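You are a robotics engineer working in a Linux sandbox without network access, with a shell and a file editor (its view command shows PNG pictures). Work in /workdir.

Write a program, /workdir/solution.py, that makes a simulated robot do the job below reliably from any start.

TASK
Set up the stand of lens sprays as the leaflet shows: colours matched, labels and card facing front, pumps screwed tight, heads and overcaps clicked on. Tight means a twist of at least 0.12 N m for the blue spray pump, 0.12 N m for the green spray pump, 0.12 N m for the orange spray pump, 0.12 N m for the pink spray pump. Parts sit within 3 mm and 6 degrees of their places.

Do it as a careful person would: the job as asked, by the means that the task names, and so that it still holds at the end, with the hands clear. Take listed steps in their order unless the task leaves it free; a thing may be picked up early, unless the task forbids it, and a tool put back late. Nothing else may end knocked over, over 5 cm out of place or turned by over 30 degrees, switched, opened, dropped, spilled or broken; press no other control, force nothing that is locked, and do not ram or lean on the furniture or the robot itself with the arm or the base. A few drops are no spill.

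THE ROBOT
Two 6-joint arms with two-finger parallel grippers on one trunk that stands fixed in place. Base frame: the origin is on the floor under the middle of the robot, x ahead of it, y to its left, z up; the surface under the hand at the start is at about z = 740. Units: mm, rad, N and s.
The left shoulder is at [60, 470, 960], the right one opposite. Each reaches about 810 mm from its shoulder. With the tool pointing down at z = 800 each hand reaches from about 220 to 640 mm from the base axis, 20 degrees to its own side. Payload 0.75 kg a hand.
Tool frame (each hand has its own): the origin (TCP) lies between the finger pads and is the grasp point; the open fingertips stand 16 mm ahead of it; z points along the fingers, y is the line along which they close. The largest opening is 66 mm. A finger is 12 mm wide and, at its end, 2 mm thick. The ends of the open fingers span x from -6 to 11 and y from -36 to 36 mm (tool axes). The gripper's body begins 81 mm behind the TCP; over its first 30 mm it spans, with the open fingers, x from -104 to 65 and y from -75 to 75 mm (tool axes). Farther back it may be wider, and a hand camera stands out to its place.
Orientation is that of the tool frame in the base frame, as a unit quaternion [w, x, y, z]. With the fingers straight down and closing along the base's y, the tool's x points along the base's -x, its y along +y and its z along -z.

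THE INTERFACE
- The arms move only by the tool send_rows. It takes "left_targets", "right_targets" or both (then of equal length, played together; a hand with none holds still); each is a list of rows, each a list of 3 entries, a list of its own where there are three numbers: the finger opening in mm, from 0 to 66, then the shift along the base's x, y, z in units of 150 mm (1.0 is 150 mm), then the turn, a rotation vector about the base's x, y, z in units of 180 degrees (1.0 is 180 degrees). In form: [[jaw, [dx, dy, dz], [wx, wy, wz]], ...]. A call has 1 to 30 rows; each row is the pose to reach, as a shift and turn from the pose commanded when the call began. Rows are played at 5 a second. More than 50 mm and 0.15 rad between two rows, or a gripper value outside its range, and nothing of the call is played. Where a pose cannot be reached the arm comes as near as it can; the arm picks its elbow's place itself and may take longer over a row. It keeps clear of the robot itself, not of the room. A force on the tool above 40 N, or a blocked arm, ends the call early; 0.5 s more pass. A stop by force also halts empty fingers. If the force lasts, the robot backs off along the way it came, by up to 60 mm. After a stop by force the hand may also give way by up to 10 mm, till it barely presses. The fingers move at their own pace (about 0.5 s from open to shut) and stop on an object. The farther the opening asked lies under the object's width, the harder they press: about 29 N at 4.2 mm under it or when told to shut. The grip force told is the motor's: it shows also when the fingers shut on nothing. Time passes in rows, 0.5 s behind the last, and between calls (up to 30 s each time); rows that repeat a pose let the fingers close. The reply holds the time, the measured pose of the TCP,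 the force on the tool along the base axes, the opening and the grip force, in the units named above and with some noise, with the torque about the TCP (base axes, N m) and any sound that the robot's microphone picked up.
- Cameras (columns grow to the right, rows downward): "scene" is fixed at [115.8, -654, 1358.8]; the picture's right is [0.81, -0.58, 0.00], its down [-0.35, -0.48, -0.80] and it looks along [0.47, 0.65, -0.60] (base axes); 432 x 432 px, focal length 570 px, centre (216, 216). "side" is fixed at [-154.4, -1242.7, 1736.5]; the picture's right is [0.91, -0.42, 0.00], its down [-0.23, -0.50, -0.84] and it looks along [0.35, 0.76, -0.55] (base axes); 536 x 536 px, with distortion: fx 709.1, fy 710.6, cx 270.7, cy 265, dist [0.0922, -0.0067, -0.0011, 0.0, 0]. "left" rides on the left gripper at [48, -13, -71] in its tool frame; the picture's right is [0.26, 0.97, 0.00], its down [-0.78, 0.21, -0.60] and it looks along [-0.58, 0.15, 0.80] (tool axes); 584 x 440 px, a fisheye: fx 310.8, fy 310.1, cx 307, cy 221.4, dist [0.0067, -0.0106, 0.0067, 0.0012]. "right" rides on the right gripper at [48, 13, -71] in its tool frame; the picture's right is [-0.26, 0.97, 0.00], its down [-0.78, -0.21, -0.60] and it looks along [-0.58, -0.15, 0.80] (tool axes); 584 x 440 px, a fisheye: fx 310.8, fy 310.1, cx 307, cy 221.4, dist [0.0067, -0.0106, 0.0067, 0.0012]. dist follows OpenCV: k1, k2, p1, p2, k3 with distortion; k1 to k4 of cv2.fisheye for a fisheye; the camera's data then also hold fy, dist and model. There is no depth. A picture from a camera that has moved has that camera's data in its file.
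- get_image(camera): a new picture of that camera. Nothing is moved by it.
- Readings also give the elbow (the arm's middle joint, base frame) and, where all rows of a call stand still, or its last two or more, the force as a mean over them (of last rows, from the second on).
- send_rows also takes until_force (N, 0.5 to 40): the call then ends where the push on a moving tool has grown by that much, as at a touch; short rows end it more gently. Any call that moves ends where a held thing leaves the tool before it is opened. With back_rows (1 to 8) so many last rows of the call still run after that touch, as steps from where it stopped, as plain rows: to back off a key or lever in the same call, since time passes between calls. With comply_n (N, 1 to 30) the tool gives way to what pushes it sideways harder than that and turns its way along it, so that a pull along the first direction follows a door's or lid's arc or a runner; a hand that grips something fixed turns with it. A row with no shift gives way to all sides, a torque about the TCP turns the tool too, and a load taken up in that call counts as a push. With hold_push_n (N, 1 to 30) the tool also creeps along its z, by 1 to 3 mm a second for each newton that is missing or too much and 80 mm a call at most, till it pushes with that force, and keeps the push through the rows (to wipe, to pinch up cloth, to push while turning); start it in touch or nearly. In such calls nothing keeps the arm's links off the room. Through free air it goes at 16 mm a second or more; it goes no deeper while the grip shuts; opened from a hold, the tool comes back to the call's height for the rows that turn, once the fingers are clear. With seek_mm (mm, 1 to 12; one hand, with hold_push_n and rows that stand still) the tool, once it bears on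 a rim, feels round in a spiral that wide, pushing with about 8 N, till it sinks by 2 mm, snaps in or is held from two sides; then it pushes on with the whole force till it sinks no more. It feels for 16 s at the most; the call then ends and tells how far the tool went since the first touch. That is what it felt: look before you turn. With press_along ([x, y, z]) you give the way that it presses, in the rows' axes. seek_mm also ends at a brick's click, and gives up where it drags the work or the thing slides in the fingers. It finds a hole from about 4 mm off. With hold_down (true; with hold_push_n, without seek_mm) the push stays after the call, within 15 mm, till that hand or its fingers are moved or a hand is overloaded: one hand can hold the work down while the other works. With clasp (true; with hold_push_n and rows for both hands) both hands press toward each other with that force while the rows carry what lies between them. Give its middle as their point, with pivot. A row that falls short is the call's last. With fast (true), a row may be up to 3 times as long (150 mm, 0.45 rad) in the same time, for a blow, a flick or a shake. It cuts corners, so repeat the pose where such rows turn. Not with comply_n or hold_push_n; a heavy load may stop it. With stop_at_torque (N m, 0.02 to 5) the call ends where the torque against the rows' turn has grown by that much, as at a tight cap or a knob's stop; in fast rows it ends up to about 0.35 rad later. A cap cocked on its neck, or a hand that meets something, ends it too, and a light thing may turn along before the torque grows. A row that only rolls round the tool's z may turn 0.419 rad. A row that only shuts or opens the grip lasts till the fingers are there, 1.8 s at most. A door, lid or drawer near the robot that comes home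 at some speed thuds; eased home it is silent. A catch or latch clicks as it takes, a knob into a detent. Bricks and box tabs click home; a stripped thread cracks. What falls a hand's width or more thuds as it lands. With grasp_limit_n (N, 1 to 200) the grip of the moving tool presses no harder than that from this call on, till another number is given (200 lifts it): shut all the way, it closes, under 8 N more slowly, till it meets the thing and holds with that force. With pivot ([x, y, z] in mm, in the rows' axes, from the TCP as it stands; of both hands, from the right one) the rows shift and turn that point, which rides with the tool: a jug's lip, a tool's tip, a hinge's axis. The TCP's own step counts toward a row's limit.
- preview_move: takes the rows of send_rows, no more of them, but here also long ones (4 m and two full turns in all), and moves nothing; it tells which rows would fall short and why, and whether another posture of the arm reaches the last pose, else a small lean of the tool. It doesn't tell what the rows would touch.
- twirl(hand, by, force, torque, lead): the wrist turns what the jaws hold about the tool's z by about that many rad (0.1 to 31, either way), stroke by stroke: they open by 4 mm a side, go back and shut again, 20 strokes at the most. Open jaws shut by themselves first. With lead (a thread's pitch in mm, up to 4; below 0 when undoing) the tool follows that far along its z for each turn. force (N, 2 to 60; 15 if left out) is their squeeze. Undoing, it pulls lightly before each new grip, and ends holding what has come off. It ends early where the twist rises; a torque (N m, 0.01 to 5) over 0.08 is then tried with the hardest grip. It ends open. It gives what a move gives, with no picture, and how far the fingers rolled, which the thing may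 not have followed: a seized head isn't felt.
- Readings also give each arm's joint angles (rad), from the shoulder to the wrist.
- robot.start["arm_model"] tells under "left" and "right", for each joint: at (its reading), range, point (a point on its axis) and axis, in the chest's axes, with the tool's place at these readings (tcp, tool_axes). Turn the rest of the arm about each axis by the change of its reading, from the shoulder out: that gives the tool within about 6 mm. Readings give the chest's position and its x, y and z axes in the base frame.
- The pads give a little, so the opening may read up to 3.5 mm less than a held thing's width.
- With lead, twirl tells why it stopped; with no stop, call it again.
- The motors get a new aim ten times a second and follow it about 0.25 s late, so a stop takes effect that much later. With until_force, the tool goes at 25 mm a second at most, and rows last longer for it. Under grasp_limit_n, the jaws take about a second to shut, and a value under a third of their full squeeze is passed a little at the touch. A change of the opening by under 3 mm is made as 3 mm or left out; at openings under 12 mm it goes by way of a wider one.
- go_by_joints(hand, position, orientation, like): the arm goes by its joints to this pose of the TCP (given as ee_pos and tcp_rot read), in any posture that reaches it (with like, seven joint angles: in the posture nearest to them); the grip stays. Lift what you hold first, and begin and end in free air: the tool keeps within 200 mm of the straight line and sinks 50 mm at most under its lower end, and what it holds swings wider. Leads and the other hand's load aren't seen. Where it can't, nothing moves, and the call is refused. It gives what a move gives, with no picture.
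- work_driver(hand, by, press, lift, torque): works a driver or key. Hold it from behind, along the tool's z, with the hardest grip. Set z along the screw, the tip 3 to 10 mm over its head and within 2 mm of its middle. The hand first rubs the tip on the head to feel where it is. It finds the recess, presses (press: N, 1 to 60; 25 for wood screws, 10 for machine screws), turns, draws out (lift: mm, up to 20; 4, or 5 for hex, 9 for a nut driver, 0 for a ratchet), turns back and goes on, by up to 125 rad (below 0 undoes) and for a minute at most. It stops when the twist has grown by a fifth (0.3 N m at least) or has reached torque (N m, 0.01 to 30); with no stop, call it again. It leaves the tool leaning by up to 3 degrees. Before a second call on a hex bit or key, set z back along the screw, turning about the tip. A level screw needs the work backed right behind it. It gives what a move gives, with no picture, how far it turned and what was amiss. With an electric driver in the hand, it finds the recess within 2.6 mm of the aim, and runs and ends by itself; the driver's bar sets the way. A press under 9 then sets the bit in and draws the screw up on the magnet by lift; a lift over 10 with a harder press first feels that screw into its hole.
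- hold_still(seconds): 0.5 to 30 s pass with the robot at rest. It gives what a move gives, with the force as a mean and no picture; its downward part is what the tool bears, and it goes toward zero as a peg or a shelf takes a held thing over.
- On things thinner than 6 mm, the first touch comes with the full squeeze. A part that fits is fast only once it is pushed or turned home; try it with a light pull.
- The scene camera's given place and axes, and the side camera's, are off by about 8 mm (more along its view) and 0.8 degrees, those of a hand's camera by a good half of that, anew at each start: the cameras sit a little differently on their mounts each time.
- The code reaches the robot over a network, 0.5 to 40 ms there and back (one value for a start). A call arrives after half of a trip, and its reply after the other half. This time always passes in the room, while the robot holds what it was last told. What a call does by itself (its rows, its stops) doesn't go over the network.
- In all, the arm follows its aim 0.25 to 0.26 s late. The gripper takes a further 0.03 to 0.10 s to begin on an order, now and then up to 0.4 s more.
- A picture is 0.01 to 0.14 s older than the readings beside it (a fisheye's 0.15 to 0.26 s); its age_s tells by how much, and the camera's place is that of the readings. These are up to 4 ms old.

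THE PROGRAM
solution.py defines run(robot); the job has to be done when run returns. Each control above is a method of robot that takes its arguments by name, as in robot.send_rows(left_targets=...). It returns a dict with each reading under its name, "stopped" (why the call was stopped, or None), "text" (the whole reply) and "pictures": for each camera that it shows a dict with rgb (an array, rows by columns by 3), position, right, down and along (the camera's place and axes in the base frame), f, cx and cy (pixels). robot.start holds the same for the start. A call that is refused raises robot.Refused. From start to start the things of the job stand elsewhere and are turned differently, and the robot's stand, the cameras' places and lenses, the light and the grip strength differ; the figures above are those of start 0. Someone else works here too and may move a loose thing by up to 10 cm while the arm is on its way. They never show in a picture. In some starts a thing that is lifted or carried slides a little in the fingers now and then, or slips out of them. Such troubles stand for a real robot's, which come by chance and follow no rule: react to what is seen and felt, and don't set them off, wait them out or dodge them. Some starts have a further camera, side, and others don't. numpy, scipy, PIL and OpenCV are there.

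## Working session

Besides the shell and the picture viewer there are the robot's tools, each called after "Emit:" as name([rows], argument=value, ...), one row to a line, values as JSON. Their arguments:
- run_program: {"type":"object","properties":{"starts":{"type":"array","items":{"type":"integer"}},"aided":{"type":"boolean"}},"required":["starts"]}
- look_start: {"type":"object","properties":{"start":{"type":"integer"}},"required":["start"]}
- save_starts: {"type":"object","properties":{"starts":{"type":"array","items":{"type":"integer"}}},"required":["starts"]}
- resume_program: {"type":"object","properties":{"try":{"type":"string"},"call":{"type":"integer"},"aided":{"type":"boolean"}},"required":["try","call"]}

Start 0 reads:
clock: 0.0
left_ee_pos: [338.3, 99.0, 990.9]
left_tcp_rot: [-0.006, 0.002, 1.0, 0.007]
left_wrist_force: [-0.4, -0.2, 1.0]
left_ft_torque: [0.04, -0.03, -0.01]
left_grip_width: 66.1
left_gripper_force: 0.1
left_joint angles: [0.927, 0.387, 0.0, 1.265, 0.002, 1.506, 0.922]
left_elbow: [160.9, 335.1, 1215.1]
right_ee_pos: [352.3, -224.2, 1066.3]
right_tcp_rot: [-0.006, -0.002, 1.0, -0.005]
right_wrist_force: [0.9, -0.6, 1.0]
right_ft_torque: [-0.02, 0.01, 0.0]
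right_grip_width: 66.1
right_gripper_force: 0.0
right_joint angles: [0.7, 0.087, 0.0, 1.443, 0.0, 1.628, 0.696]
right_elbow: [125.0, -414.9, 1254.0]
chest position: [-0.0, -0.1, 960.2]
chest axes: [[1.0, 0.0004, 0.0], [-0.0004, 1.0, 0.0], [0.0, 0.0, 1.0]]
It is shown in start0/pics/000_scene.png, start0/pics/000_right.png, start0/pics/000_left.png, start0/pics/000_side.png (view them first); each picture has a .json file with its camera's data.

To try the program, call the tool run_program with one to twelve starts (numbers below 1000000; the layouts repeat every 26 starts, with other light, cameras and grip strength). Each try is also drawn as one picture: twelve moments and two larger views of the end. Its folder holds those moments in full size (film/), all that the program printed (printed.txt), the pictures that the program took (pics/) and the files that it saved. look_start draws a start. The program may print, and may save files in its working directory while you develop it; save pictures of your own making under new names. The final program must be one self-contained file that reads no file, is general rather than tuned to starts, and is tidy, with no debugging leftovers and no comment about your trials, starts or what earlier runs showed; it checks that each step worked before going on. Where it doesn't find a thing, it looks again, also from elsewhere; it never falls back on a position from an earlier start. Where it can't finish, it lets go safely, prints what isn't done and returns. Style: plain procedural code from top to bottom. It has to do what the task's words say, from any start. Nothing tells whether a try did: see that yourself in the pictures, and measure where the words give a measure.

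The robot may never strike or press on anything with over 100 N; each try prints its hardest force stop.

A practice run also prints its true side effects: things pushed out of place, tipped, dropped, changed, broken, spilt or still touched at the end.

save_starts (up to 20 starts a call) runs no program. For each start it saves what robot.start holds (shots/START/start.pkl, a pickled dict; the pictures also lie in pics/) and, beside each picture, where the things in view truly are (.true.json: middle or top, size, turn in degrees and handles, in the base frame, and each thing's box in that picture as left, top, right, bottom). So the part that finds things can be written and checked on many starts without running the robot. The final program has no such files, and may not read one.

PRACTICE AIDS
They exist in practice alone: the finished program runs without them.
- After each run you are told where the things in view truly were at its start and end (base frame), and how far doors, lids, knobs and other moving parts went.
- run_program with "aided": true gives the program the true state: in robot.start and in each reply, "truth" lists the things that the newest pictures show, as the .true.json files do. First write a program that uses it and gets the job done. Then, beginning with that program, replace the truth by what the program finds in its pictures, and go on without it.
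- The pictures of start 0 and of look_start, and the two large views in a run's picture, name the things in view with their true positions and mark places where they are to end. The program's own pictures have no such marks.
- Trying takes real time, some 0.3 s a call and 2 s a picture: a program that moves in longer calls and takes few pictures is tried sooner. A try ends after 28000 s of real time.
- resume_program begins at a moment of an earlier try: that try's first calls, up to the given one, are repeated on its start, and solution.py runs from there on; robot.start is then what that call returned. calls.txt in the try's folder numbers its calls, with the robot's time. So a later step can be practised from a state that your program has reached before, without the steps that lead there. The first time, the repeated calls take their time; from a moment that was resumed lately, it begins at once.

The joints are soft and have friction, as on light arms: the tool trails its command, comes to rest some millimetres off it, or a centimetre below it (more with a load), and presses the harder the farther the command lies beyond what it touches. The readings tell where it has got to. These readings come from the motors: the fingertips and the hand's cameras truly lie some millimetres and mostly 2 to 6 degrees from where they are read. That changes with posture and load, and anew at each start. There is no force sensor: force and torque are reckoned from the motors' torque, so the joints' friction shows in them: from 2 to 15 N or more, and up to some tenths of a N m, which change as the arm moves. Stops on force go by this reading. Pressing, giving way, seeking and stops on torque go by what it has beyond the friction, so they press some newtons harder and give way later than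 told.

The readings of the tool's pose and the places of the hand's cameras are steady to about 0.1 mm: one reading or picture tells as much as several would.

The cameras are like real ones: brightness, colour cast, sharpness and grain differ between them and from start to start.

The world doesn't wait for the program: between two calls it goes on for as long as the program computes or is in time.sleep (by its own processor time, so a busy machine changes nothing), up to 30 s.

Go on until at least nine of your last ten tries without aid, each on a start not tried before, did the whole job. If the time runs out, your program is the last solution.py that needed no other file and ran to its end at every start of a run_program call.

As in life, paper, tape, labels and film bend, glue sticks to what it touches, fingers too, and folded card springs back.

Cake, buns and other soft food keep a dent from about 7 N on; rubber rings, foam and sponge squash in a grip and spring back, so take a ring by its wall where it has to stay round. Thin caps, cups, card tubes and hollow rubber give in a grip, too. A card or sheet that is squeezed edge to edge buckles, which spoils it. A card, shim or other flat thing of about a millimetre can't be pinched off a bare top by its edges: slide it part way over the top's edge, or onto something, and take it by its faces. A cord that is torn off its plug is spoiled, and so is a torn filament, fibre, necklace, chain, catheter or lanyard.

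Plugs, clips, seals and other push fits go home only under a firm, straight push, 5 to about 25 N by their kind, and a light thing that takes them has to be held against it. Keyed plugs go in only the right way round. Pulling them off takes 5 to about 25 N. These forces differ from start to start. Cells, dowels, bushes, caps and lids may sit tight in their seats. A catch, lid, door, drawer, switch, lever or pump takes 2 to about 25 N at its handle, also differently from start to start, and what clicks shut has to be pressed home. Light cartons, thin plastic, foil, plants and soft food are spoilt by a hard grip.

```bash
cd /workdir; ls -laR . | head -50; for f in start0/pics/*.json; do echo $f; cat $f; echo; done; nproc; free -g; python3 -c "import cv2, scipy, numpy; print(cv2.__version__, scipy.__version__, numpy.__version__)"
```

```text
.:
total 16
drwxr-xr-x  4 agent agent 4096 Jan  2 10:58 .
drwxr-xr-x 22 root  root  4096 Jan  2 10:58 ..
drwxr-xr-x  2 agent agent 4096 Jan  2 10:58 pics
drwxr-xr-x  3 agent agent 4096 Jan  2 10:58 start0

./pics:
total 8
drwxr-xr-x 2 agent agent 4096 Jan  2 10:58 .
drwxr-xr-x 4 agent agent 4096 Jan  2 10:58 ..

./start0:
total 12
drwxr-xr-x 3 agent agent 4096 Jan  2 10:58 .
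drwxr-xr-x 4 agent agent 4096 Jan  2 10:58 ..
drwxr-xr-x 2 agent agent 4096 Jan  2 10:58 pics

./start0/pics:
total 1520
drwxr-xr-x 2 agent agent   4096 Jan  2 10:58 .
drwxr-xr-x 3 agent agent   4096 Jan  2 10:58 ..
-rw-r--r-- 1 agent agent    270 Jan  1  1970 000_left.json
-rw-r--r-- 1 agent agent 366799 Jan  1  1970 000_left.png
-rw-r--r-- 1 agent agent    273 Jan  1  1970 000_right.json
-rw-r--r-- 1 agent agent 415411 Jan  1  1970 000_right.png
-rw-r--r-- 1 agent agent    196 Jan  1  1970 000_scene.json
-rw-r--r-- 1 agent agent 307616 Jan  1  1970 000_scene.png
-rw-r--r-- 1 agent agent    274 Jan  1  1970 000_side.json
-rw-r--r-- 1 agent agent 433606 Jan  1  1970 000_side.png
start0/pics/000_left.json
{"position": [291.0, 85.0, 1063.3], "right": [-0.2543, 0.967, 0.0165], "down": [0.7829, 0.1958, 0.5906], "along": [0.5679, 0.1631, -0.8068], "f": 310.8, "cx": 307.0, "cy": 221.4, "fy": 310.1, "dist": [0.0067, -0.0106, 0.0067, 0.0012], "model": "fisheye", "age_s": 0.191}
start0/pics/000_right.json
{"position": [304.8, -210.3, 1137.5], "right": [0.2514, 0.9679, -0.0125], "down": [0.7833, -0.1958, 0.59], "along": [0.5686, -0.1581, -0.8073], "f": 310.8, "cx": 307.0, "cy": 221.4, "fy": 310.1, "dist": [0.0067, -0.0106, 0.0067, 0.0012], "model": "fisheye", "age_s": 0.213}
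start0/pics/000_scene.json
{"position": [115.8, -654.0, 1358.8], "right": [0.8121, -0.5835, 0.0], "down": [-0.3482, -0.4846, -0.8025], "along": [0.4682, 0.6517, -0.5967], "f": 570.5, "cx": 216.0, "cy": 216.0, "age_s": 0.02}
start0/pics/000_side.json
{"position": [-154.4, -1242.7, 1736.5], "right": [0.9066, -0.4221, 0.0], "down": [-0.232, -0.4982, -0.8354], "along": [0.3526, 0.7574, -0.5496], "f": 709.1, "cx": 270.7, "cy": 265.0, "fy": 710.6, "dist": [0.0922, -0.0067, -0.0011, 0.0, 0], "model": "radial", "age_s": 0.047}
2
               total        used        free      shared  buff/cache   available
Mem:               3           0           3           0           0           3
Swap:              0           0           0
4.12.0 1.16.1 2.3.5
```

View /workdir/start0/pics/000_scene.png

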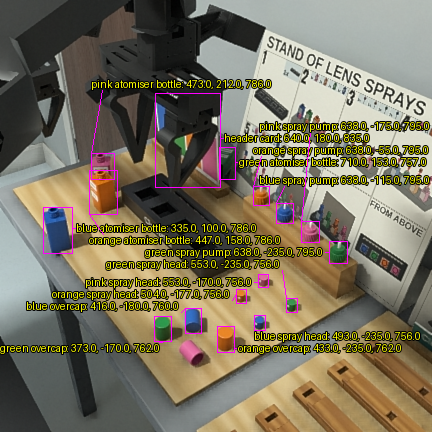

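View /workdir/start0/pics/000_right.png

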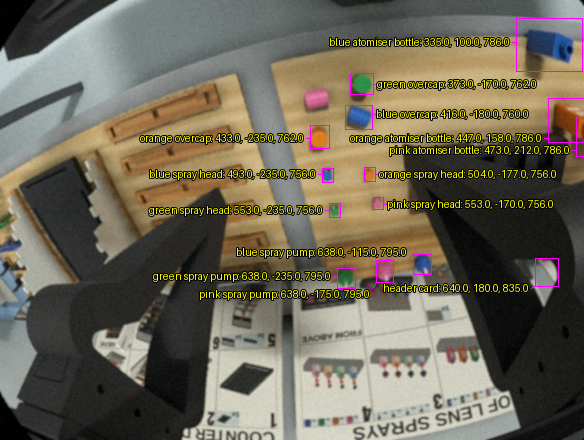

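View /workdir/start0/pics/000_left.png

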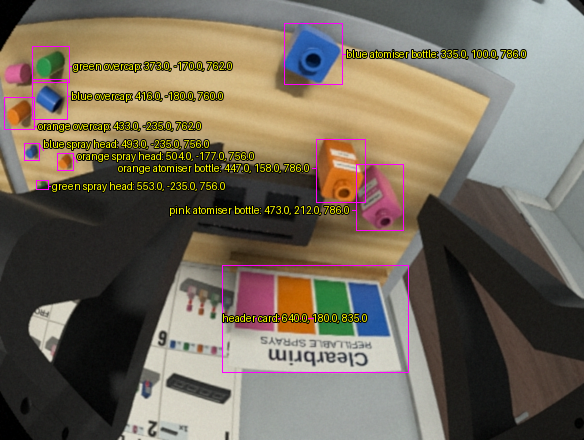

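View /workdir/start0/pics/000_side.png

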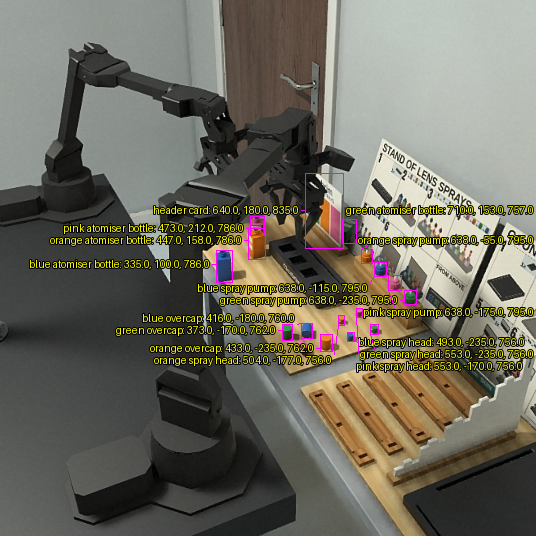

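Emit:
save_starts(starts=[0,1,2,3,4,5,6,7,8,9,10,11,12])

```text
shots/0: start.pkl, pics/000_scene.true.json, pics/000_right.true.json, pics/000_left.true.json, pics/000_side.true.json
shots/1: start.pkl, pics/000_scene.true.json, pics/000_right.true.json, pics/000_left.true.json, pics/000_side.true.json
shots/2: start.pkl, pics/000_scene.true.json, pics/000_right.true.json, pics/000_left.true.json, pics/000_side.true.json
shots/3: start.pkl, pics/000_scene.true.json, pics/000_right.true.json, pics/000_left.true.json, pics/000_side.true.json
shots/4: start.pkl, pics/000_scene.true.json, pics/000_right.true.json, pics/000_left.true.json, pics/000_side.true.json
shots/5: start.pkl, pics/000_scene.true.json, pics/000_right.true.json, pics/000_left.true.json, pics/000_side.true.json
shots/6: start.pkl, pics/000_scene.true.json, pics/000_right.true.json, pics/000_left.true.json, pics/000_side.true.json
shots/7: start.pkl, pics/000_scene.true.json, pics/000_right.true.json, pics/000_left.true.json, pics/000_side.true.json
shots/8: start.pkl, pics/000_scene.true.json, pics/000_right.true.json, pics/000_left.true.json, pics/000_side.true.json
shots/9: start.pkl, pics/000_scene.true.json, pics/000_right.true.json, pics/000_left.true.json, pics/000_side.true.json
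shots/10: start.pkl, pics/000_scene.true.json, pics/000_right.true.json, pics/000_left.true.json, pics/000_side.true.json
shots/11: start.pkl, pics/000_scene.true.json, pics/000_right.true.json, pics/000_left.true.json, pics/000_side.true.json
shots/12: start.pkl, pics/000_scene.true.json, pics/000_right.true.json, pics/000_left.true.json, pics/000_side.true.json
```

Emit:
save_starts(starts=[13,14,15,16,17,18,19,20,21,22,23,24,25])

```text
shots/13: start.pkl, pics/000_scene.true.json, pics/000_right.true.json, pics/000_left.true.json, pics/000_side.true.json
shots/14: start.pkl, pics/000_scene.true.json, pics/000_right.true.json, pics/000_left.true.json, pics/000_side.true.json
shots/15: start.pkl, pics/000_scene.true.json, pics/000_right.true.json, pics/000_left.true.json, pics/000_side.true.json
shots/16: start.pkl, pics/000_scene.true.json, pics/000_right.true.json, pics/000_left.true.json, pics/000_side.true.json
shots/17: start.pkl, pics/000_scene.true.json, pics/000_right.true.json, pics/000_left.true.json, pics/000_side.true.json
shots/18: start.pkl, pics/000_scene.true.json, pics/000_right.true.json, pics/000_left.true.json, pics/000_side.true.json
shots/19: start.pkl, pics/000_scene.true.json, pics/000_right.true.json, pics/000_left.true.json, pics/000_side.true.json
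shots/20: start.pkl, pics/000_scene.true.json, pics/000_right.true.json, pics/000_left.true.json, pics/000_side.true.json
shots/21: start.pkl, pics/000_scene.true.json, pics/000_right.true.json, pics/000_left.true.json, pics/000_side.true.json
shots/22: start.pkl, pics/000_scene.true.json, pics/000_right.true.json, pics/000_left.true.json, pics/000_side.true.json
shots/23: start.pkl, pics/000_scene.true.json, pics/000_right.true.json, pics/000_left.true.json, pics/000_side.true.json
shots/24: start.pkl, pics/000_scene.true.json, pics/000_right.true.json, pics/000_left.true.json, pics/000_side.true.json
shots/25: start.pkl, pics/000_scene.true.json, pics/000_right.true.json, pics/000_left.true.json, pics/000_side.true.json
```

```bash
cd /workdir; ls shots/0 shots/0/pics; cat shots/0/pics/000_scene.true.json; echo; python3 -c "
import pickle
s=pickle.load(open('shots/0/start.pkl','rb'))
for k,v in s.items():
    if k=='pictures':
        for c,p in v.items(): print(c,{a:(b if a!='rgb' else b.shape) for a,b in p.items()})
    else: print(k,repr(v))
"
```

```text
shots/0:
pics
start.pkl

shots/0/pics:
000_left.json
000_left.png
000_left.true.json
000_right.json
000_right.png
000_right.true.json
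000_scene.json
000_scene.png
000_scene.true.json
000_side.json
000_side.png
000_side.true.json
{"time_s": 0.0, "things": [{"name": "blue atomiser bottle", "centre": [335.0, 100.0, 786.0], "size": [34.0, 34.0, 74.0], "yaw": 75.0, "tilt": 0, "foot_top_z": [749.0, 823.0], "box": [43, 207, 72, 253]}, {"name": "green atomiser bottle", "centre": [710.0, 153.0, 757.0], "size": [34.0, 34.0, 74.0], "yaw": -60.0, "tilt": 90, "foot_top_z": [740.0, 774.0], "box": [219, 147, 235, 179]}, {"name": "orange atomiser bottle", "centre": [447.0, 158.0, 786.0], "size": [34.0, 34.0, 74.0], "yaw": -91.0, "tilt": 0, "foot_top_z": [749.0, 823.0], "box": [89, 170, 117, 214]}, {"name": "pink atomiser bottle", "centre": [473.0, 212.0, 786.0], "size": [34.0, 34.0, 74.0], "yaw": -32.0, "tilt": 0, "foot_top_z": [749.0, 823.0], "box": [91, 153, 114, 179]}, {"name": "header card", "centre": [640.0, 180.0, 835.0], "size": [220.0, 3.0, 170.0], "yaw": -90.0, "tilt": 2, "foot_top_z": [750.0, 920.0], "box": [155, 93, 220, 187]}, {"name": "blue spray pump", "centre": [638.0, -115.0, 795.0], "size": [25.0, 25.0, 80.0], "yaw": -90.0, "tilt": 0, "foot_top_z": [755.0, 835.0], "box": [276, 203, 293, 223]}, {"name": "blue spray head", "centre": [493.0, -235.0, 756.0], "size": [14.0, 14.0, 14.0], "yaw": -90.0, "tilt": 0, "foot_top_z": [749.0, 763.0], "box": [254, 315, 265, 330]}, {"name": "blue overcap", "centre": [416.0, -180.0, 760.0], "size": [22.0, 22.0, 27.0], "yaw": -122.0, "tilt": 90, "foot_top_z": [749.0, 771.0], "box": [185, 308, 201, 333]}, {"name": "green spray pump", "centre": [638.0, -235.0, 795.0], "size": [25.0, 25.0, 80.0], "yaw": -90.0, "tilt": 0, "foot_top_z": [755.0, 835.0], "box": [329, 241, 347, 263]}, {"name": "green spray head", "centre": [553.0, -235.0, 756.0], "size": [14.0, 14.0, 14.0], "yaw":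 -90.0, "tilt": 0, "foot_top_z": [749.0, 763.0], "box": [286, 298, 297, 312]}, {"name": "green overcap", "centre": [373.0, -170.0, 762.0], "size": [22.0, 22.0, 27.0], "yaw": -90.0, "tilt": 0, "foot_top_z": [749.0, 776.0], "box": [154, 316, 171, 341]}, {"name": "orange spray pump", "centre": [638.0, -55.0, 795.0], "size": [25.0, 25.0, 80.0], "yaw": -90.0, "tilt": 0, "foot_top_z": [755.0, 835.0], "box": [253, 186, 269, 205]}, {"name": "orange spray head", "centre": [504.0, -177.0, 756.0], "size": [14.0, 14.0, 14.0], "yaw": -59.0, "tilt": 0, "foot_top_z": [749.0, 763.0], "box": [236, 289, 246, 303]}, {"name": "orange overcap", "centre": [433.0, -235.0, 762.0], "size": [22.0, 22.0, 27.0], "yaw": -90.0, "tilt": 0, "foot_top_z": [749.0, 776.0], "box": [217, 326, 234, 352]}, {"name": "pink spray pump", "centre": [638.0, -175.0, 795.0], "size": [25.0, 25.0, 80.0], "yaw": -90.0, "tilt": 0, "foot_top_z": [755.0, 835.0], "box": [301, 221, 319, 242]}, {"name": "pink spray head", "centre": [553.0, -170.0, 756.0], "size": [14.0, 14.0, 14.0], "yaw": -90.0, "tilt": 0, "foot_top_z": [749.0, 763.0], "box": [258, 274, 268, 287]}]}
stopped None
text 'clock: 0.0\nleft_ee_pos: [338.3, 99.0, 990.9]\nleft_tcp_rot: [-0.006, 0.002, 1.0, 0.007]\nleft_wrist_force: [-0.4, -0.2, 1.0]\nleft_ft_torque: [0.04, -0.03, -0.01]\nleft_grip_width: 66.1\nleft_gripper_force: 0.1\nleft_joint angles: [0.927, 0.387, 0.0, 1.265, 0.002, 1.506, 0.922]\nleft_elbow: [160.9, 335.1, 1215.1]\nright_ee_pos: [352.3, -224.2, 1066.3]\nright_tcp_rot: [-0.006, -0.002, 1.0, -0.005]\nright_wrist_force: [0.9, -0.6, 1.0]\nright_ft_torque: [-0.02, 0.01, 0.0]\nright_grip_width: 66.1\nright_gripper_force: 0.0\nright_joint angles: [0.7, 0.087, 0.0, 1.443, 0.0, 1.628, 0.696]\nright_elbow: [125.0, -414.9, 1254.0]\nchest position: [-0.0,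 -0.1, 960.2]\nchest axes: [[1.0, 0.0004, 0.0], [-0.0004, 1.0, 0.0], [0.0, 0.0, 1.0]]'
clock 0.0
left_ee_pos [338.3, 99.0, 990.9]
left_tcp_rot [-0.006, 0.002, 1.0, 0.007]
left_wrist_force [-0.4, -0.2, 1.0]
left_ft_torque [0.04, -0.03, -0.01]
left_grip_width 66.1
left_gripper_force 0.1
left_joint angles [0.927, 0.387, 0.0, 1.265, 0.002, 1.506, 0.922]
left_elbow [160.9, 335.1, 1215.1]
right_ee_pos [352.3, -224.2, 1066.3]
right_tcp_rot [-0.006, -0.002, 1.0, -0.005]
right_wrist_force [0.9, -0.6, 1.0]
right_ft_torque [-0.02, 0.01, 0.0]
right_grip_width 66.1
right_gripper_force 0.0
right_joint angles [0.7, 0.087, 0.0, 1.443, 0.0, 1.628, 0.696]
right_elbow [125.0, -414.9, 1254.0]
chest position [-0.0, -0.1, 960.2]
chest axes [[1.0, 0.0004, 0.0], [-0.0004, 1.0, 0.0], [0.0, 0.0, 1.0]]
scene {'position': array([ 115.8, -654. , 1358.8]), 'right': array([ 0.8121, -0.5835,  0.    ]), 'down': array([-0.3482, -0.4846, -0.8025]), 'along': array([ 0.4682,  0.6517, -0.5967]), 'f': 570.5, 'cx': 216.0, 'cy': 216.0, 'age_s': 0.02, 'rgb': (432, 432, 3)}
right {'position': array([ 304.8, -210.3, 1137.5]), 'right': array([ 0.2514,  0.9679, -0.0125]), 'down': array([ 0.7833, -0.1958,  0.59  ]), 'along': array([ 0.5686, -0.1581, -0.8073]), 'f': 310.8, 'cx': 307.0, 'cy': 221.4, 'fy': 310.1, 'dist': array([ 0.0067, -0.0106,  0.0067,  0.0012]), 'model': 'fisheye', 'age_s': 0.213, 'rgb': (440, 584, 3)}
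left {'position': array([ 291. ,   85. , 1063.3]), 'right': array([-0.2543,  0.967 ,  0.0165]), 'down': array([0.7829, 0.1958, 0.5906]), 'along': array([ 0.5679,  0.1631, -0.8068]), 'f': 310.8, 'cx': 307.0, 'cy': 221.4, 'fy': 310.1, 'dist': array([ 0.0067, -0.0106,  0.0067,  0.0012]), 'model': 'fisheye', 'age_s': 0.191, 'rgb': (440, 584, 3)}
side {'position': array([ -154.4, -1242.7,  1736.5]), 'right': array([ 0.9066, -0.4221,  0.    ]), 'down': array([-0.232 , -0.4982, -0.8354]), 'along': array([ 0.3526,  0.7574, -0.5496]), 'f': 709.1, 'cx': 270.7, 'cy': 265.0, 'fy': 710.6, 'dist': array([ 0.0922, -0.0067, -0.0011,  0.    ,  0.    ]), 'model': 'radial', 'age_s': 0.047, 'rgb': (536, 536, 3)}
arm_model {'left': {'at': [0.9266, 0.38746, 0.0, 1.26571, 0.00227, 1.50657, 0.92206], 'range': [[-3.05433, 3.05433], [-1.81514, 1.22173], [0.0, 0.0], [0.03491, 3.10669], [-3.05433, 3.05433], [-1.8326, 2.19911], [-3.05433, 3.05433]], 'point': [[60.0, 470.0, -48.0], [60.0, 470.0, 0.0], [60.0, 470.0, 0.0], [161.2, 335.3, 255.3], [280.9, 175.9, 238.8], [340.7, 96.2, 230.6], [339.4, 97.6, 125.9]], 'axis': [[0.0, 0.0, -1.0], [0.7996, 0.6006, 0.0], [0.0, 0.0, 0.0], [0.7996, 0.6006, 0.0], [-0.5985, 0.7969, 0.0823], [0.7995, 0.6007, -0.0023], [0.0128, -0.0132, 0.9998]], 'slides': [False, False, False, False, False, False, False], 'tcp': [338.3, 98.9, 30.9], 'tool_axes': [[-0.9999, 0.0035, 0.012], [0.0037, 0.9999, 0.0131], [-0.012, 0.0132, -0.9998]]}, 'right': {'at': [0.69953, 0.08674, 0.0, 1.44286, -0.00017, 1.62874, 0.69604], 'range': [[-3.05433, 3.05433], [-1.81514, 1.22173], [0.0, 0.0], [0.03491, 3.10669], [-3.05433, 3.05433], [-1.8326, 2.19911], [-3.05433, 3.05433]], 'point': [[60.0, -470.0, -48.1], [60.0, -470.0, 0.0], [60.0, -470.0, 0.0], [125.3, -415.1, 293.7], [278.2, -286.4, 302.0],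 [354.7, -222.1, 306.1], [353.3, -223.2, 201.4]], 'axis': [[0.0, 0.0, 1.0], [-0.6438, 0.7652, 0.0], [0.0, 0.0, 0.0], [-0.6438, 0.7652, 0.0], [0.7645, 0.6433, 0.0412], [-0.6438, 0.7652, -0.0002], [-0.0126, -0.0109, -0.9999]], 'slides': [False, False, False, False, False, False, False], 'tcp': [352.2, -224.3, 106.4], 'tool_axes': [[-0.9999, -0.0025, 0.0118], [-0.0026, 0.9999, -0.0108], [-0.0118, -0.0109, -0.9999]]}}
```

```bash
cd /workdir; cat > /tmp/summ.py <<'E'
import json,glob,pickle
for s in range(26):
    th={}
    for f in glob.glob(f'shots/{s}/pics/*.true.json'):
        for t in json.load(open(f))['things']: th[t['name']]=t
    st=pickle.load(open(f'shots/{s}/start.pkl','rb'))
    print('== start',s, list(st['pictures']), st['left_ee_pos'], st['right_ee_pos'], st['pictures']['scene']['position'], st['chest position'])
    for k in sorted(th, key=lambda n:(n.split()[-1],n)):
        t=th[k]
        print('   ',k,t['centre'],t['size'],t['yaw'],t['tilt'],{a:b for a,b in t.items() if a not in('name','centre','size','yaw','tilt','foot_top_z','box')})
E
python3 /tmp/summ.py > /tmp/summ.txt; head -150 /tmp/summ.txt
```

```text
== start 0 ['scene', 'right', 'left', 'side'] [338.3, 99.0, 990.9] [352.3, -224.2, 1066.3] [ 115.8 -654.  1358.8] [-0.0, -0.1, 960.2]
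    blue atomiser bottle [335.0, 100.0, 786.0] [34.0, 34.0, 74.0] 75.0 0 {}
    green atomiser bottle [710.0, 153.0, 757.0] [34.0, 34.0, 74.0] -60.0 90 {}
    orange atomiser bottle [447.0, 158.0, 786.0] [34.0, 34.0, 74.0] -91.0 0 {}
    pink atomiser bottle [473.0, 212.0, 786.0] [34.0, 34.0, 74.0] -32.0 0 {}
    header card [640.0, 180.0, 835.0] [220.0, 3.0, 170.0] -90.0 2 {}
    blue spray head [493.0, -235.0, 756.0] [14.0, 14.0, 14.0] -90.0 0 {}
    green spray head [553.0, -235.0, 756.0] [14.0, 14.0, 14.0] -90.0 0 {}
    orange spray head [504.0, -177.0, 756.0] [14.0, 14.0, 14.0] -59.0 0 {}
    pink spray head [553.0, -170.0, 756.0] [14.0, 14.0, 14.0] -90.0 0 {}
    blue overcap [416.0, -180.0, 760.0] [22.0, 22.0, 27.0] -122.0 90 {}
    green overcap [373.0, -170.0, 762.0] [22.0, 22.0, 27.0] -90.0 0 {}
    orange overcap [433.0, -235.0, 762.0] [22.0, 22.0, 27.0] -90.0 0 {}
    blue spray pump [638.0, -115.0, 795.0] [25.0, 25.0, 80.0] -90.0 0 {}
    green spray pump [638.0, -235.0, 795.0] [25.0, 25.0, 80.0] -90.0 0 {}
    orange spray pump [638.0, -55.0, 795.0] [25.0, 25.0, 80.0] -90.0 0 {}
    pink spray pump [638.0, -175.0, 795.0] [25.0, 25.0, 80.0] -90.0 0 {}
== start 1 ['scene', 'right', 'left', 'side'] [287.6, 14.8, 1050.3] [411.9, -383.4, 1028.1] [ 500.2 -843.7 1125.7] [-0.0, 0.1, 960.1]
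    blue atomiser bottle [379.0, -32.0, 786.0] [34.0, 34.0, 74.0] 36.0 0 {}
    green atomiser bottle [542.0, 234.0, 786.0] [34.0, 34.0, 74.0] 116.0 0 {}
    orange atomiser bottle [311.0, 5.0, 786.0] [34.0, 34.0, 74.0] -18.0 0 {}
    pink atomiser bottle [642.0, 106.0, 777.0] [34.0, 34.0, 74.0] 152.0 0 {}
    header card [590.0, 130.0, 835.0] [220.0, 3.0, 170.0] -90.0 2 {}
    blue spray head [443.0, -285.0, 756.0] [14.0, 14.0, 14.0] -90.0 0 {}
    green spray head [486.0, -295.0, 756.0] [14.0, 14.0, 14.0] 112.0 0 {}
    orange spray head [443.0, -220.0, 756.0] [14.0, 14.0, 14.0] -90.0 0 {}
    pink spray head [503.0, -220.0, 756.0] [14.0, 14.0, 14.0] -90.0 0 {}
    blue overcap [385.0, -235.0, 760.0] [22.0, 22.0, 27.0] 149.0 90 {}
    green overcap [323.0, -220.0, 762.0] [22.0, 22.0, 27.0] -90.0 0 {}
    orange overcap [383.0, -285.0, 762.0] [22.0, 22.0, 27.0] -90.0 0 {}
    blue spray pump [588.0, -165.0, 795.0] [25.0, 25.0, 80.0] -90.0 0 {}
    green spray pump [588.0, -285.0, 795.0] [25.0, 25.0, 80.0] -90.0 0 {}
    orange spray pump [588.0, -105.0, 795.0] [25.0, 25.0, 80.0] -90.0 0 {}
    pink spray pump [588.0, -225.0, 795.0] [25.0, 25.0, 80.0] -90.0 0 {}
== start 2 ['scene', 'right', 'left', 'side'] [325.9, 136.8, 1038.1] [361.8, -207.9, 1053.7] [ 626.8 -752.1 1173.6] [0.0, 0.1, 959.7]
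    blue atomiser bottle [365.0, 283.0, 786.0] [34.0, 34.0, 74.0] 0.0 0 {}
    green atomiser bottle [292.0, 37.0, 786.0] [34.0, 34.0, 74.0] -28.0 0 {}
    orange atomiser bottle [311.0, 121.0, 786.0] [34.0, 34.0, 74.0] 6.0 0 {}
    pink atomiser bottle [482.0, 304.0, 786.0] [34.0, 34.0, 74.0] 22.0 0 {}
    header card [590.0, 180.0, 835.0] [220.0, 3.0, 170.0] -90.0 2 {}
    blue spray head [443.0, -235.0, 756.0] [14.0, 14.0, 14.0] -90.0 0 {}
    green spray head [503.0, -235.0, 756.0] [14.0, 14.0, 14.0] -90.0 0 {}
    orange spray head [458.0, -179.0, 756.0] [14.0, 14.0, 14.0] 2.0 0 {}
    pink spray head [503.0, -170.0, 756.0] [14.0, 14.0, 14.0] -90.0 0 {}
    blue overcap [383.0, -170.0, 762.0] [22.0, 22.0, 27.0] -90.0 0 {}
    green overcap [337.0, -186.0, 760.0] [22.0, 22.0, 27.0] 117.0 90 {}
    orange overcap [383.0, -235.0, 762.0] [22.0, 22.0, 27.0] -90.0 0 {}
    blue spray pump [588.0, -115.0, 795.0] [25.0, 25.0, 80.0] -90.0 0 {}
    green spray pump [588.0, -235.0, 795.0] [25.0, 25.0, 80.0] -90.0 0 {}
    orange spray pump [588.0, -55.0, 795.0] [25.0, 25.0, 80.0] -90.0 0 {}
    pink spray pump [588.0, -175.0, 795.0] [25.0, 25.0, 80.0] -90.0 0 {}
== start 3 ['scene', 'right', 'left', 'side'] [340.6, 89.8, 966.9] [331.2, -255.7, 1095.1] [ 598.5 -642.5 1468.7] [-0.1, 0.1, 959.9]
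    blue atomiser bottle [361.0, 198.0, 786.0] [34.0, 34.0, 74.0] 106.0 0 {}
    green atomiser bottle [435.0, 195.0, 786.0] [34.0, 34.0, 74.0] -2.0 0 {}
    orange atomiser bottle [290.0, -2.0, 786.0] [34.0, 34.0, 74.0] 96.0 0 {}
    pink atomiser bottle [641.0, 158.0, 777.0] [34.0, 34.0, 74.0] 77.0 0 {}
    header card [590.0, 130.0, 835.0] [220.0, 3.0, 170.0] -90.0 2 {}
    blue spray head [443.0, -285.0, 756.0] [14.0, 14.0, 14.0] -90.0 0 {}
    green spray head [511.0, -272.0, 756.0] [14.0, 14.0, 14.0] -154.0 0 {}
    orange spray head [443.0, -220.0, 756.0] [14.0, 14.0, 14.0] -90.0 0 {}
    pink spray head [503.0, -220.0, 756.0] [14.0, 14.0, 14.0] -90.0 0 {}
    blue overcap [383.0, -220.0, 762.0] [22.0, 22.0, 27.0] -90.0 0 {}
    green overcap [339.0, -215.0, 760.0] [22.0, 22.0, 27.0] 101.0 90 {}
    orange overcap [383.0, -285.0, 762.0] [22.0, 22.0, 27.0] -90.0 0 {}
    blue spray pump [588.0, -165.0, 795.0] [25.0, 25.0, 80.0] -90.0 0 {}
    green spray pump [588.0, -285.0, 795.0] [25.0, 25.0, 80.0] -90.0 0 {}
    orange spray pump [588.0, -105.0, 795.0] [25.0, 25.0, 80.0] -90.0 0 {}
    pink spray pump [588.0, -225.0, 795.0] [25.0, 25.0, 80.0] -90.0 0 {}
== start 4 ['scene', 'right', 'left', 'side'] [334.2, 111.2, 993.8] [303.7, -180.3, 1065.9] [ 256.4 -617.7 1473.6] [0.0, -0.1, 960.1]
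    blue atomiser bottle [288.0, 264.0, 786.0] [34.0, 34.0, 74.0] -132.0 0 {}
    green atomiser bottle [310.0, 110.0, 786.0] [34.0, 34.0, 74.0] -25.0 0 {}
    orange atomiser bottle [363.0, 18.0, 786.0] [34.0, 34.0, 74.0] 39.0 0 {}
    pink atomiser bottle [377.0, 82.0, 786.0] [34.0, 34.0, 74.0] 62.0 0 {}
    header card [590.0, 230.0, 835.0] [220.0, 3.0, 170.0] -90.0 2 {}
    blue spray head [443.0, -185.0, 756.0] [14.0, 14.0, 14.0] -90.0 0 {}
    green spray head [503.0, -185.0, 756.0] [14.0, 14.0, 14.0] -90.0 0 {}
    orange spray head [443.0, -120.0, 756.0] [14.0, 14.0, 14.0] -90.0 0 {}
    pink spray head [503.0, -120.0, 756.0] [14.0, 14.0, 14.0] -90.0 0 {}
    blue overcap [383.0, -120.0, 762.0] [22.0, 22.0, 27.0] -90.0 0 {}
    green overcap [323.0, -120.0, 762.0] [22.0, 22.0, 27.0] -90.0 0 {}
    orange overcap [380.0, -202.0, 760.0] [22.0, 22.0, 27.0] -152.0 90 {}
    blue spray pump [588.0, -65.0, 795.0] [25.0, 25.0, 80.0] -90.0 0 {}
    green spray pump [588.0, -185.0, 795.0] [25.0, 25.0, 80.0] -90.0 0 {}
    orange spray pump [588.0, -5.0, 795.0] [25.0, 25.0, 80.0] -90.0 0 {}
    pink spray pump [588.0, -125.0, 795.0] [25.0, 25.0, 80.0] -90.0 0 {}
== start 5 ['scene', 'right', 'left', 'side'] [285.8, 37.7, 1035.7] [352.8, -223.2, 1072.3] [ 166.1 -745.7 1379.7] [0.0, -0.0, 960.1]
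    blue atomiser bottle [418.0, 253.0, 786.0] [34.0, 34.0, 74.0] -27.0 0 {}
    green atomiser bottle [342.0, 254.0, 786.0] [34.0, 34.0, 74.0] -2.0 0 {}
    orange atomiser bottle [281.0, 231.0, 786.0] [34.0, 34.0, 74.0] 18.0 0 {}
    pink atomiser bottle [325.0, 67.0, 786.0] [34.0, 34.0, 74.0] 112.0 0 {}
    header card [590.0, 130.0, 835.0] [220.0, 3.0, 170.0] -90.0 2 {}
    blue spray head [443.0, -285.0, 756.0] [14.0, 14.0, 14.0] -90.0 0 {}
    green spray head [503.0, -285.0, 756.0] [14.0, 14.0, 14.0] -90.0 0 {}
    orange spray head [443.0, -220.0, 756.0] [14.0, 14.0, 14.0] -90.0 0 {}
    pink spray head [503.0, -220.0, 756.0] [14.0, 14.0, 14.0] -90.0 0 {}
    blue overcap [383.0, -220.0, 762.0] [22.0, 22.0, 27.0] -90.0 0 {}
    green overcap [304.0, -214.0, 760.0] [22.0, 22.0, 27.0] 75.0 90 {}
    orange overcap [383.0, -285.0, 762.0] [22.0, 22.0, 27.0] -90.0 0 {}
    blue spray pump [588.0, -165.0, 795.0] [25.0, 25.0, 80.0] -90.0 0 {}
    green spray pump [588.0, -285.0, 795.0] [25.0, 25.0, 80.0] -90.0 0 {}
    orange spray pump [588.0, -105.0, 795.0] [25.0, 25.0, 80.0] -90.0 0 {}
    pink spray pump [588.0, -225.0, 795.0] [25.0, 25.0, 80.0] -90.0 0 {}
== start 6 ['scene', 'right', 'left', 'side'] [285.9, 37.1, 1046.8] [416.8, -294.8, 998.3] [ 228.6  502.7 1591.6] [-0.0, -0.1, 960.0]
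    blue atomiser bottle [420.0, -92.0, 786.0] [34.0, 34.0, 74.0] -8.0 0 {}
    green atomiser bottle [473.0, -8.0, 786.0] [34.0, 34.0, 74.0] -103.0 0 {}
    orange atomiser bottle [606.0, 230.0, 786.0] [34.0, 34.0, 74.0] 61.0 0 {}
    pink atomiser bottle [511.0, 246.0, 786.0] [34.0, 34.0, 74.0] -59.0 0 {}
    header card [690.0, 130.0, 835.0] [220.0, 3.0, 170.0] -90.0 2 {}
    blue spray head [549.0, -298.0, 756.0] [14.0, 14.0, 14.0] 155.0 0 {}
    green spray head [603.0, -285.0, 756.0] [14.0, 14.0, 14.0] -90.0 0 {}
    orange spray head [543.0, -220.0, 756.0] [14.0, 14.0, 14.0] -90.0 0 {}
    pink spray head [603.0, -220.0, 756.0] [14.0, 14.0, 14.0] -90.0 0 {}
    blue overcap [481.0, -237.0, 760.0] [22.0, 22.0, 27.0] -4.0 90 {}
    green overcap [435.0, -232.0, 760.0] [22.0, 22.0, 27.0] -156.0 90 {}
    orange overcap [483.0, -285.0, 762.0] [22.0, 22.0, 27.0] -90.0 0 {}
    blue spray pump [688.0, -165.0, 795.0] [25.0, 25.0, 80.0] -90.0 0 {}
    green spray pump [688.0, -285.0, 795.0] [25.0, 25.0, 80.0] -90.0 0 {}
    orange spray pump [688.0, -105.0, 795.0] [25.0, 25.0, 80.0] -90.0 0 {}
    pink spray pump [688.0, -225.0, 795.0] [25.0, 25.0, 80.0] -90.0 0 {}
== start 7 ['scene', 'right', 'left', 'side'] [350.6, 31.6, 986.4] [325.4, -262.3, 1090.9] [ 645.3 -471.2 1583. ] [0.0, -0.1, 959.9]
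    blue atomiser bottle [389.0, -44.0, 786.0] [34.0, 34.0, 74.0] 58.0 0 {}
    green atomiser bottle [707.0, 187.0, 777.0] [34.0, 34.0, 74.0] 95.0 0 {}
    orange atomiser bottle [330.0, 87.0, 786.0] [34.0, 34.0, 74.0] 115.0 0 {}
    pink atomiser bottle [420.0, 28.0, 786.0] [34.0, 34.0, 74.0] 162.0 0 {}
    header card [640.0, 180.0, 835.0] [220.0, 3.0, 170.0] -90.0 2 {}
    blue spray head [493.0, -235.0, 756.0] [14.0, 14.0, 14.0] -90.0 0 {}
    green spray head [553.0, -235.0, 756.0] [14.0, 14.0, 14.0] -90.0 0 {}
    orange spray head [493.0, -170.0, 756.0] [14.0, 14.0, 14.0] -90.0 0 {}
    pink spray head [553.0, -170.0, 756.0] [14.0, 14.0, 14.0] -90.0 0 {}
    blue overcap [433.0, -170.0, 762.0] [22.0, 22.0, 27.0] -90.0 0 {}
    green overcap [373.0, -170.0, 762.0] [22.0, 22.0, 27.0] -90.0 0 {}
    orange overcap [439.0, -248.0, 760.0] [22.0, 22.0, 27.0] -171.0 90 {}
    blue spray pump [638.0, -115.0, 795.0] [25.0, 25.0, 80.0] -90.0 0 {}
    green spray pump [638.0, -235.0, 795.0] [25.0, 25.0, 80.0] -90.0 0 {}
    orange spray pump [638.0, -55.0, 795.0] [25.0, 25.0, 80.0] -90.0 0 {}
    pink spray pump [638.0, -175.0, 795.0] [25.0, 25.0, 80.0] -90.0 0 {}
== start 8 ['scene', 'right', 'left', 'side'] [276.8, 83.1, 1079.7] [366.3, -199.9, 1045.1] [ 453.6  504.7 1618.7] [-0.1, -0.1, 960.1]
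    blue atomiser bottle [501.0, 273.0, 786.0] [34.0, 34.0, 74.0] -47.0 0 {}
    green atomiser bottle [342.0, 10.0, 786.0] [34.0, 34.0, 74.0] 56.0 0 {}
    orange atomiser bottle [313.0, -102.0, 786.0] [34.0, 34.0, 74.0] -5.0 0 {}
    pink atomiser bottle [372.0, 205.0, 786.0] [34.0, 34.0, 74.0] -30.0 0 {}
    header card [590.0, 180.0, 835.0] [220.0, 3.0, 170.0] -90.0 2 {}
    blue spray head [443.0, -235.0, 756.0] [14.0, 14.0, 14.0] -90.0 0 {}
    green spray head [503.0, -235.0, 756.0] [14.0, 14.0, 14.0] -90.0 0 {}
    orange spray head [443.0, -170.0, 756.0] [14.0, 14.0, 14.0] -90.0 0 {}
    pink spray head [503.0, -170.0, 756.0] [14.0, 14.0, 14.0] -90.0 0 {}
    blue overcap [396.0, -166.0, 760.0] [22.0, 22.0, 27.0] -163.0 90 {}
    green overcap [329.0, -180.0, 760.0] [22.0, 22.0, 27.0] 147.0 90 {}
    orange overcap [383.0, -235.0, 762.0] [22.0, 22.0, 27.0] -90.0 0 {}
    blue spray pump [588.0, -115.0, 795.0] [25.0, 25.0, 80.0] -90.0 0 {}
```

```bash
cd /workdir; python3 -c "
from PIL import Image
W=Image.new('RGB',(432*4,432*3))
for i in range(12):
    W.paste(Image.open(f'shots/{i}/pics/000_scene.png'),(432*(i%4),432*(i//4)))
W.save('/tmp/m.png')
"
```

```text
(no output)
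```

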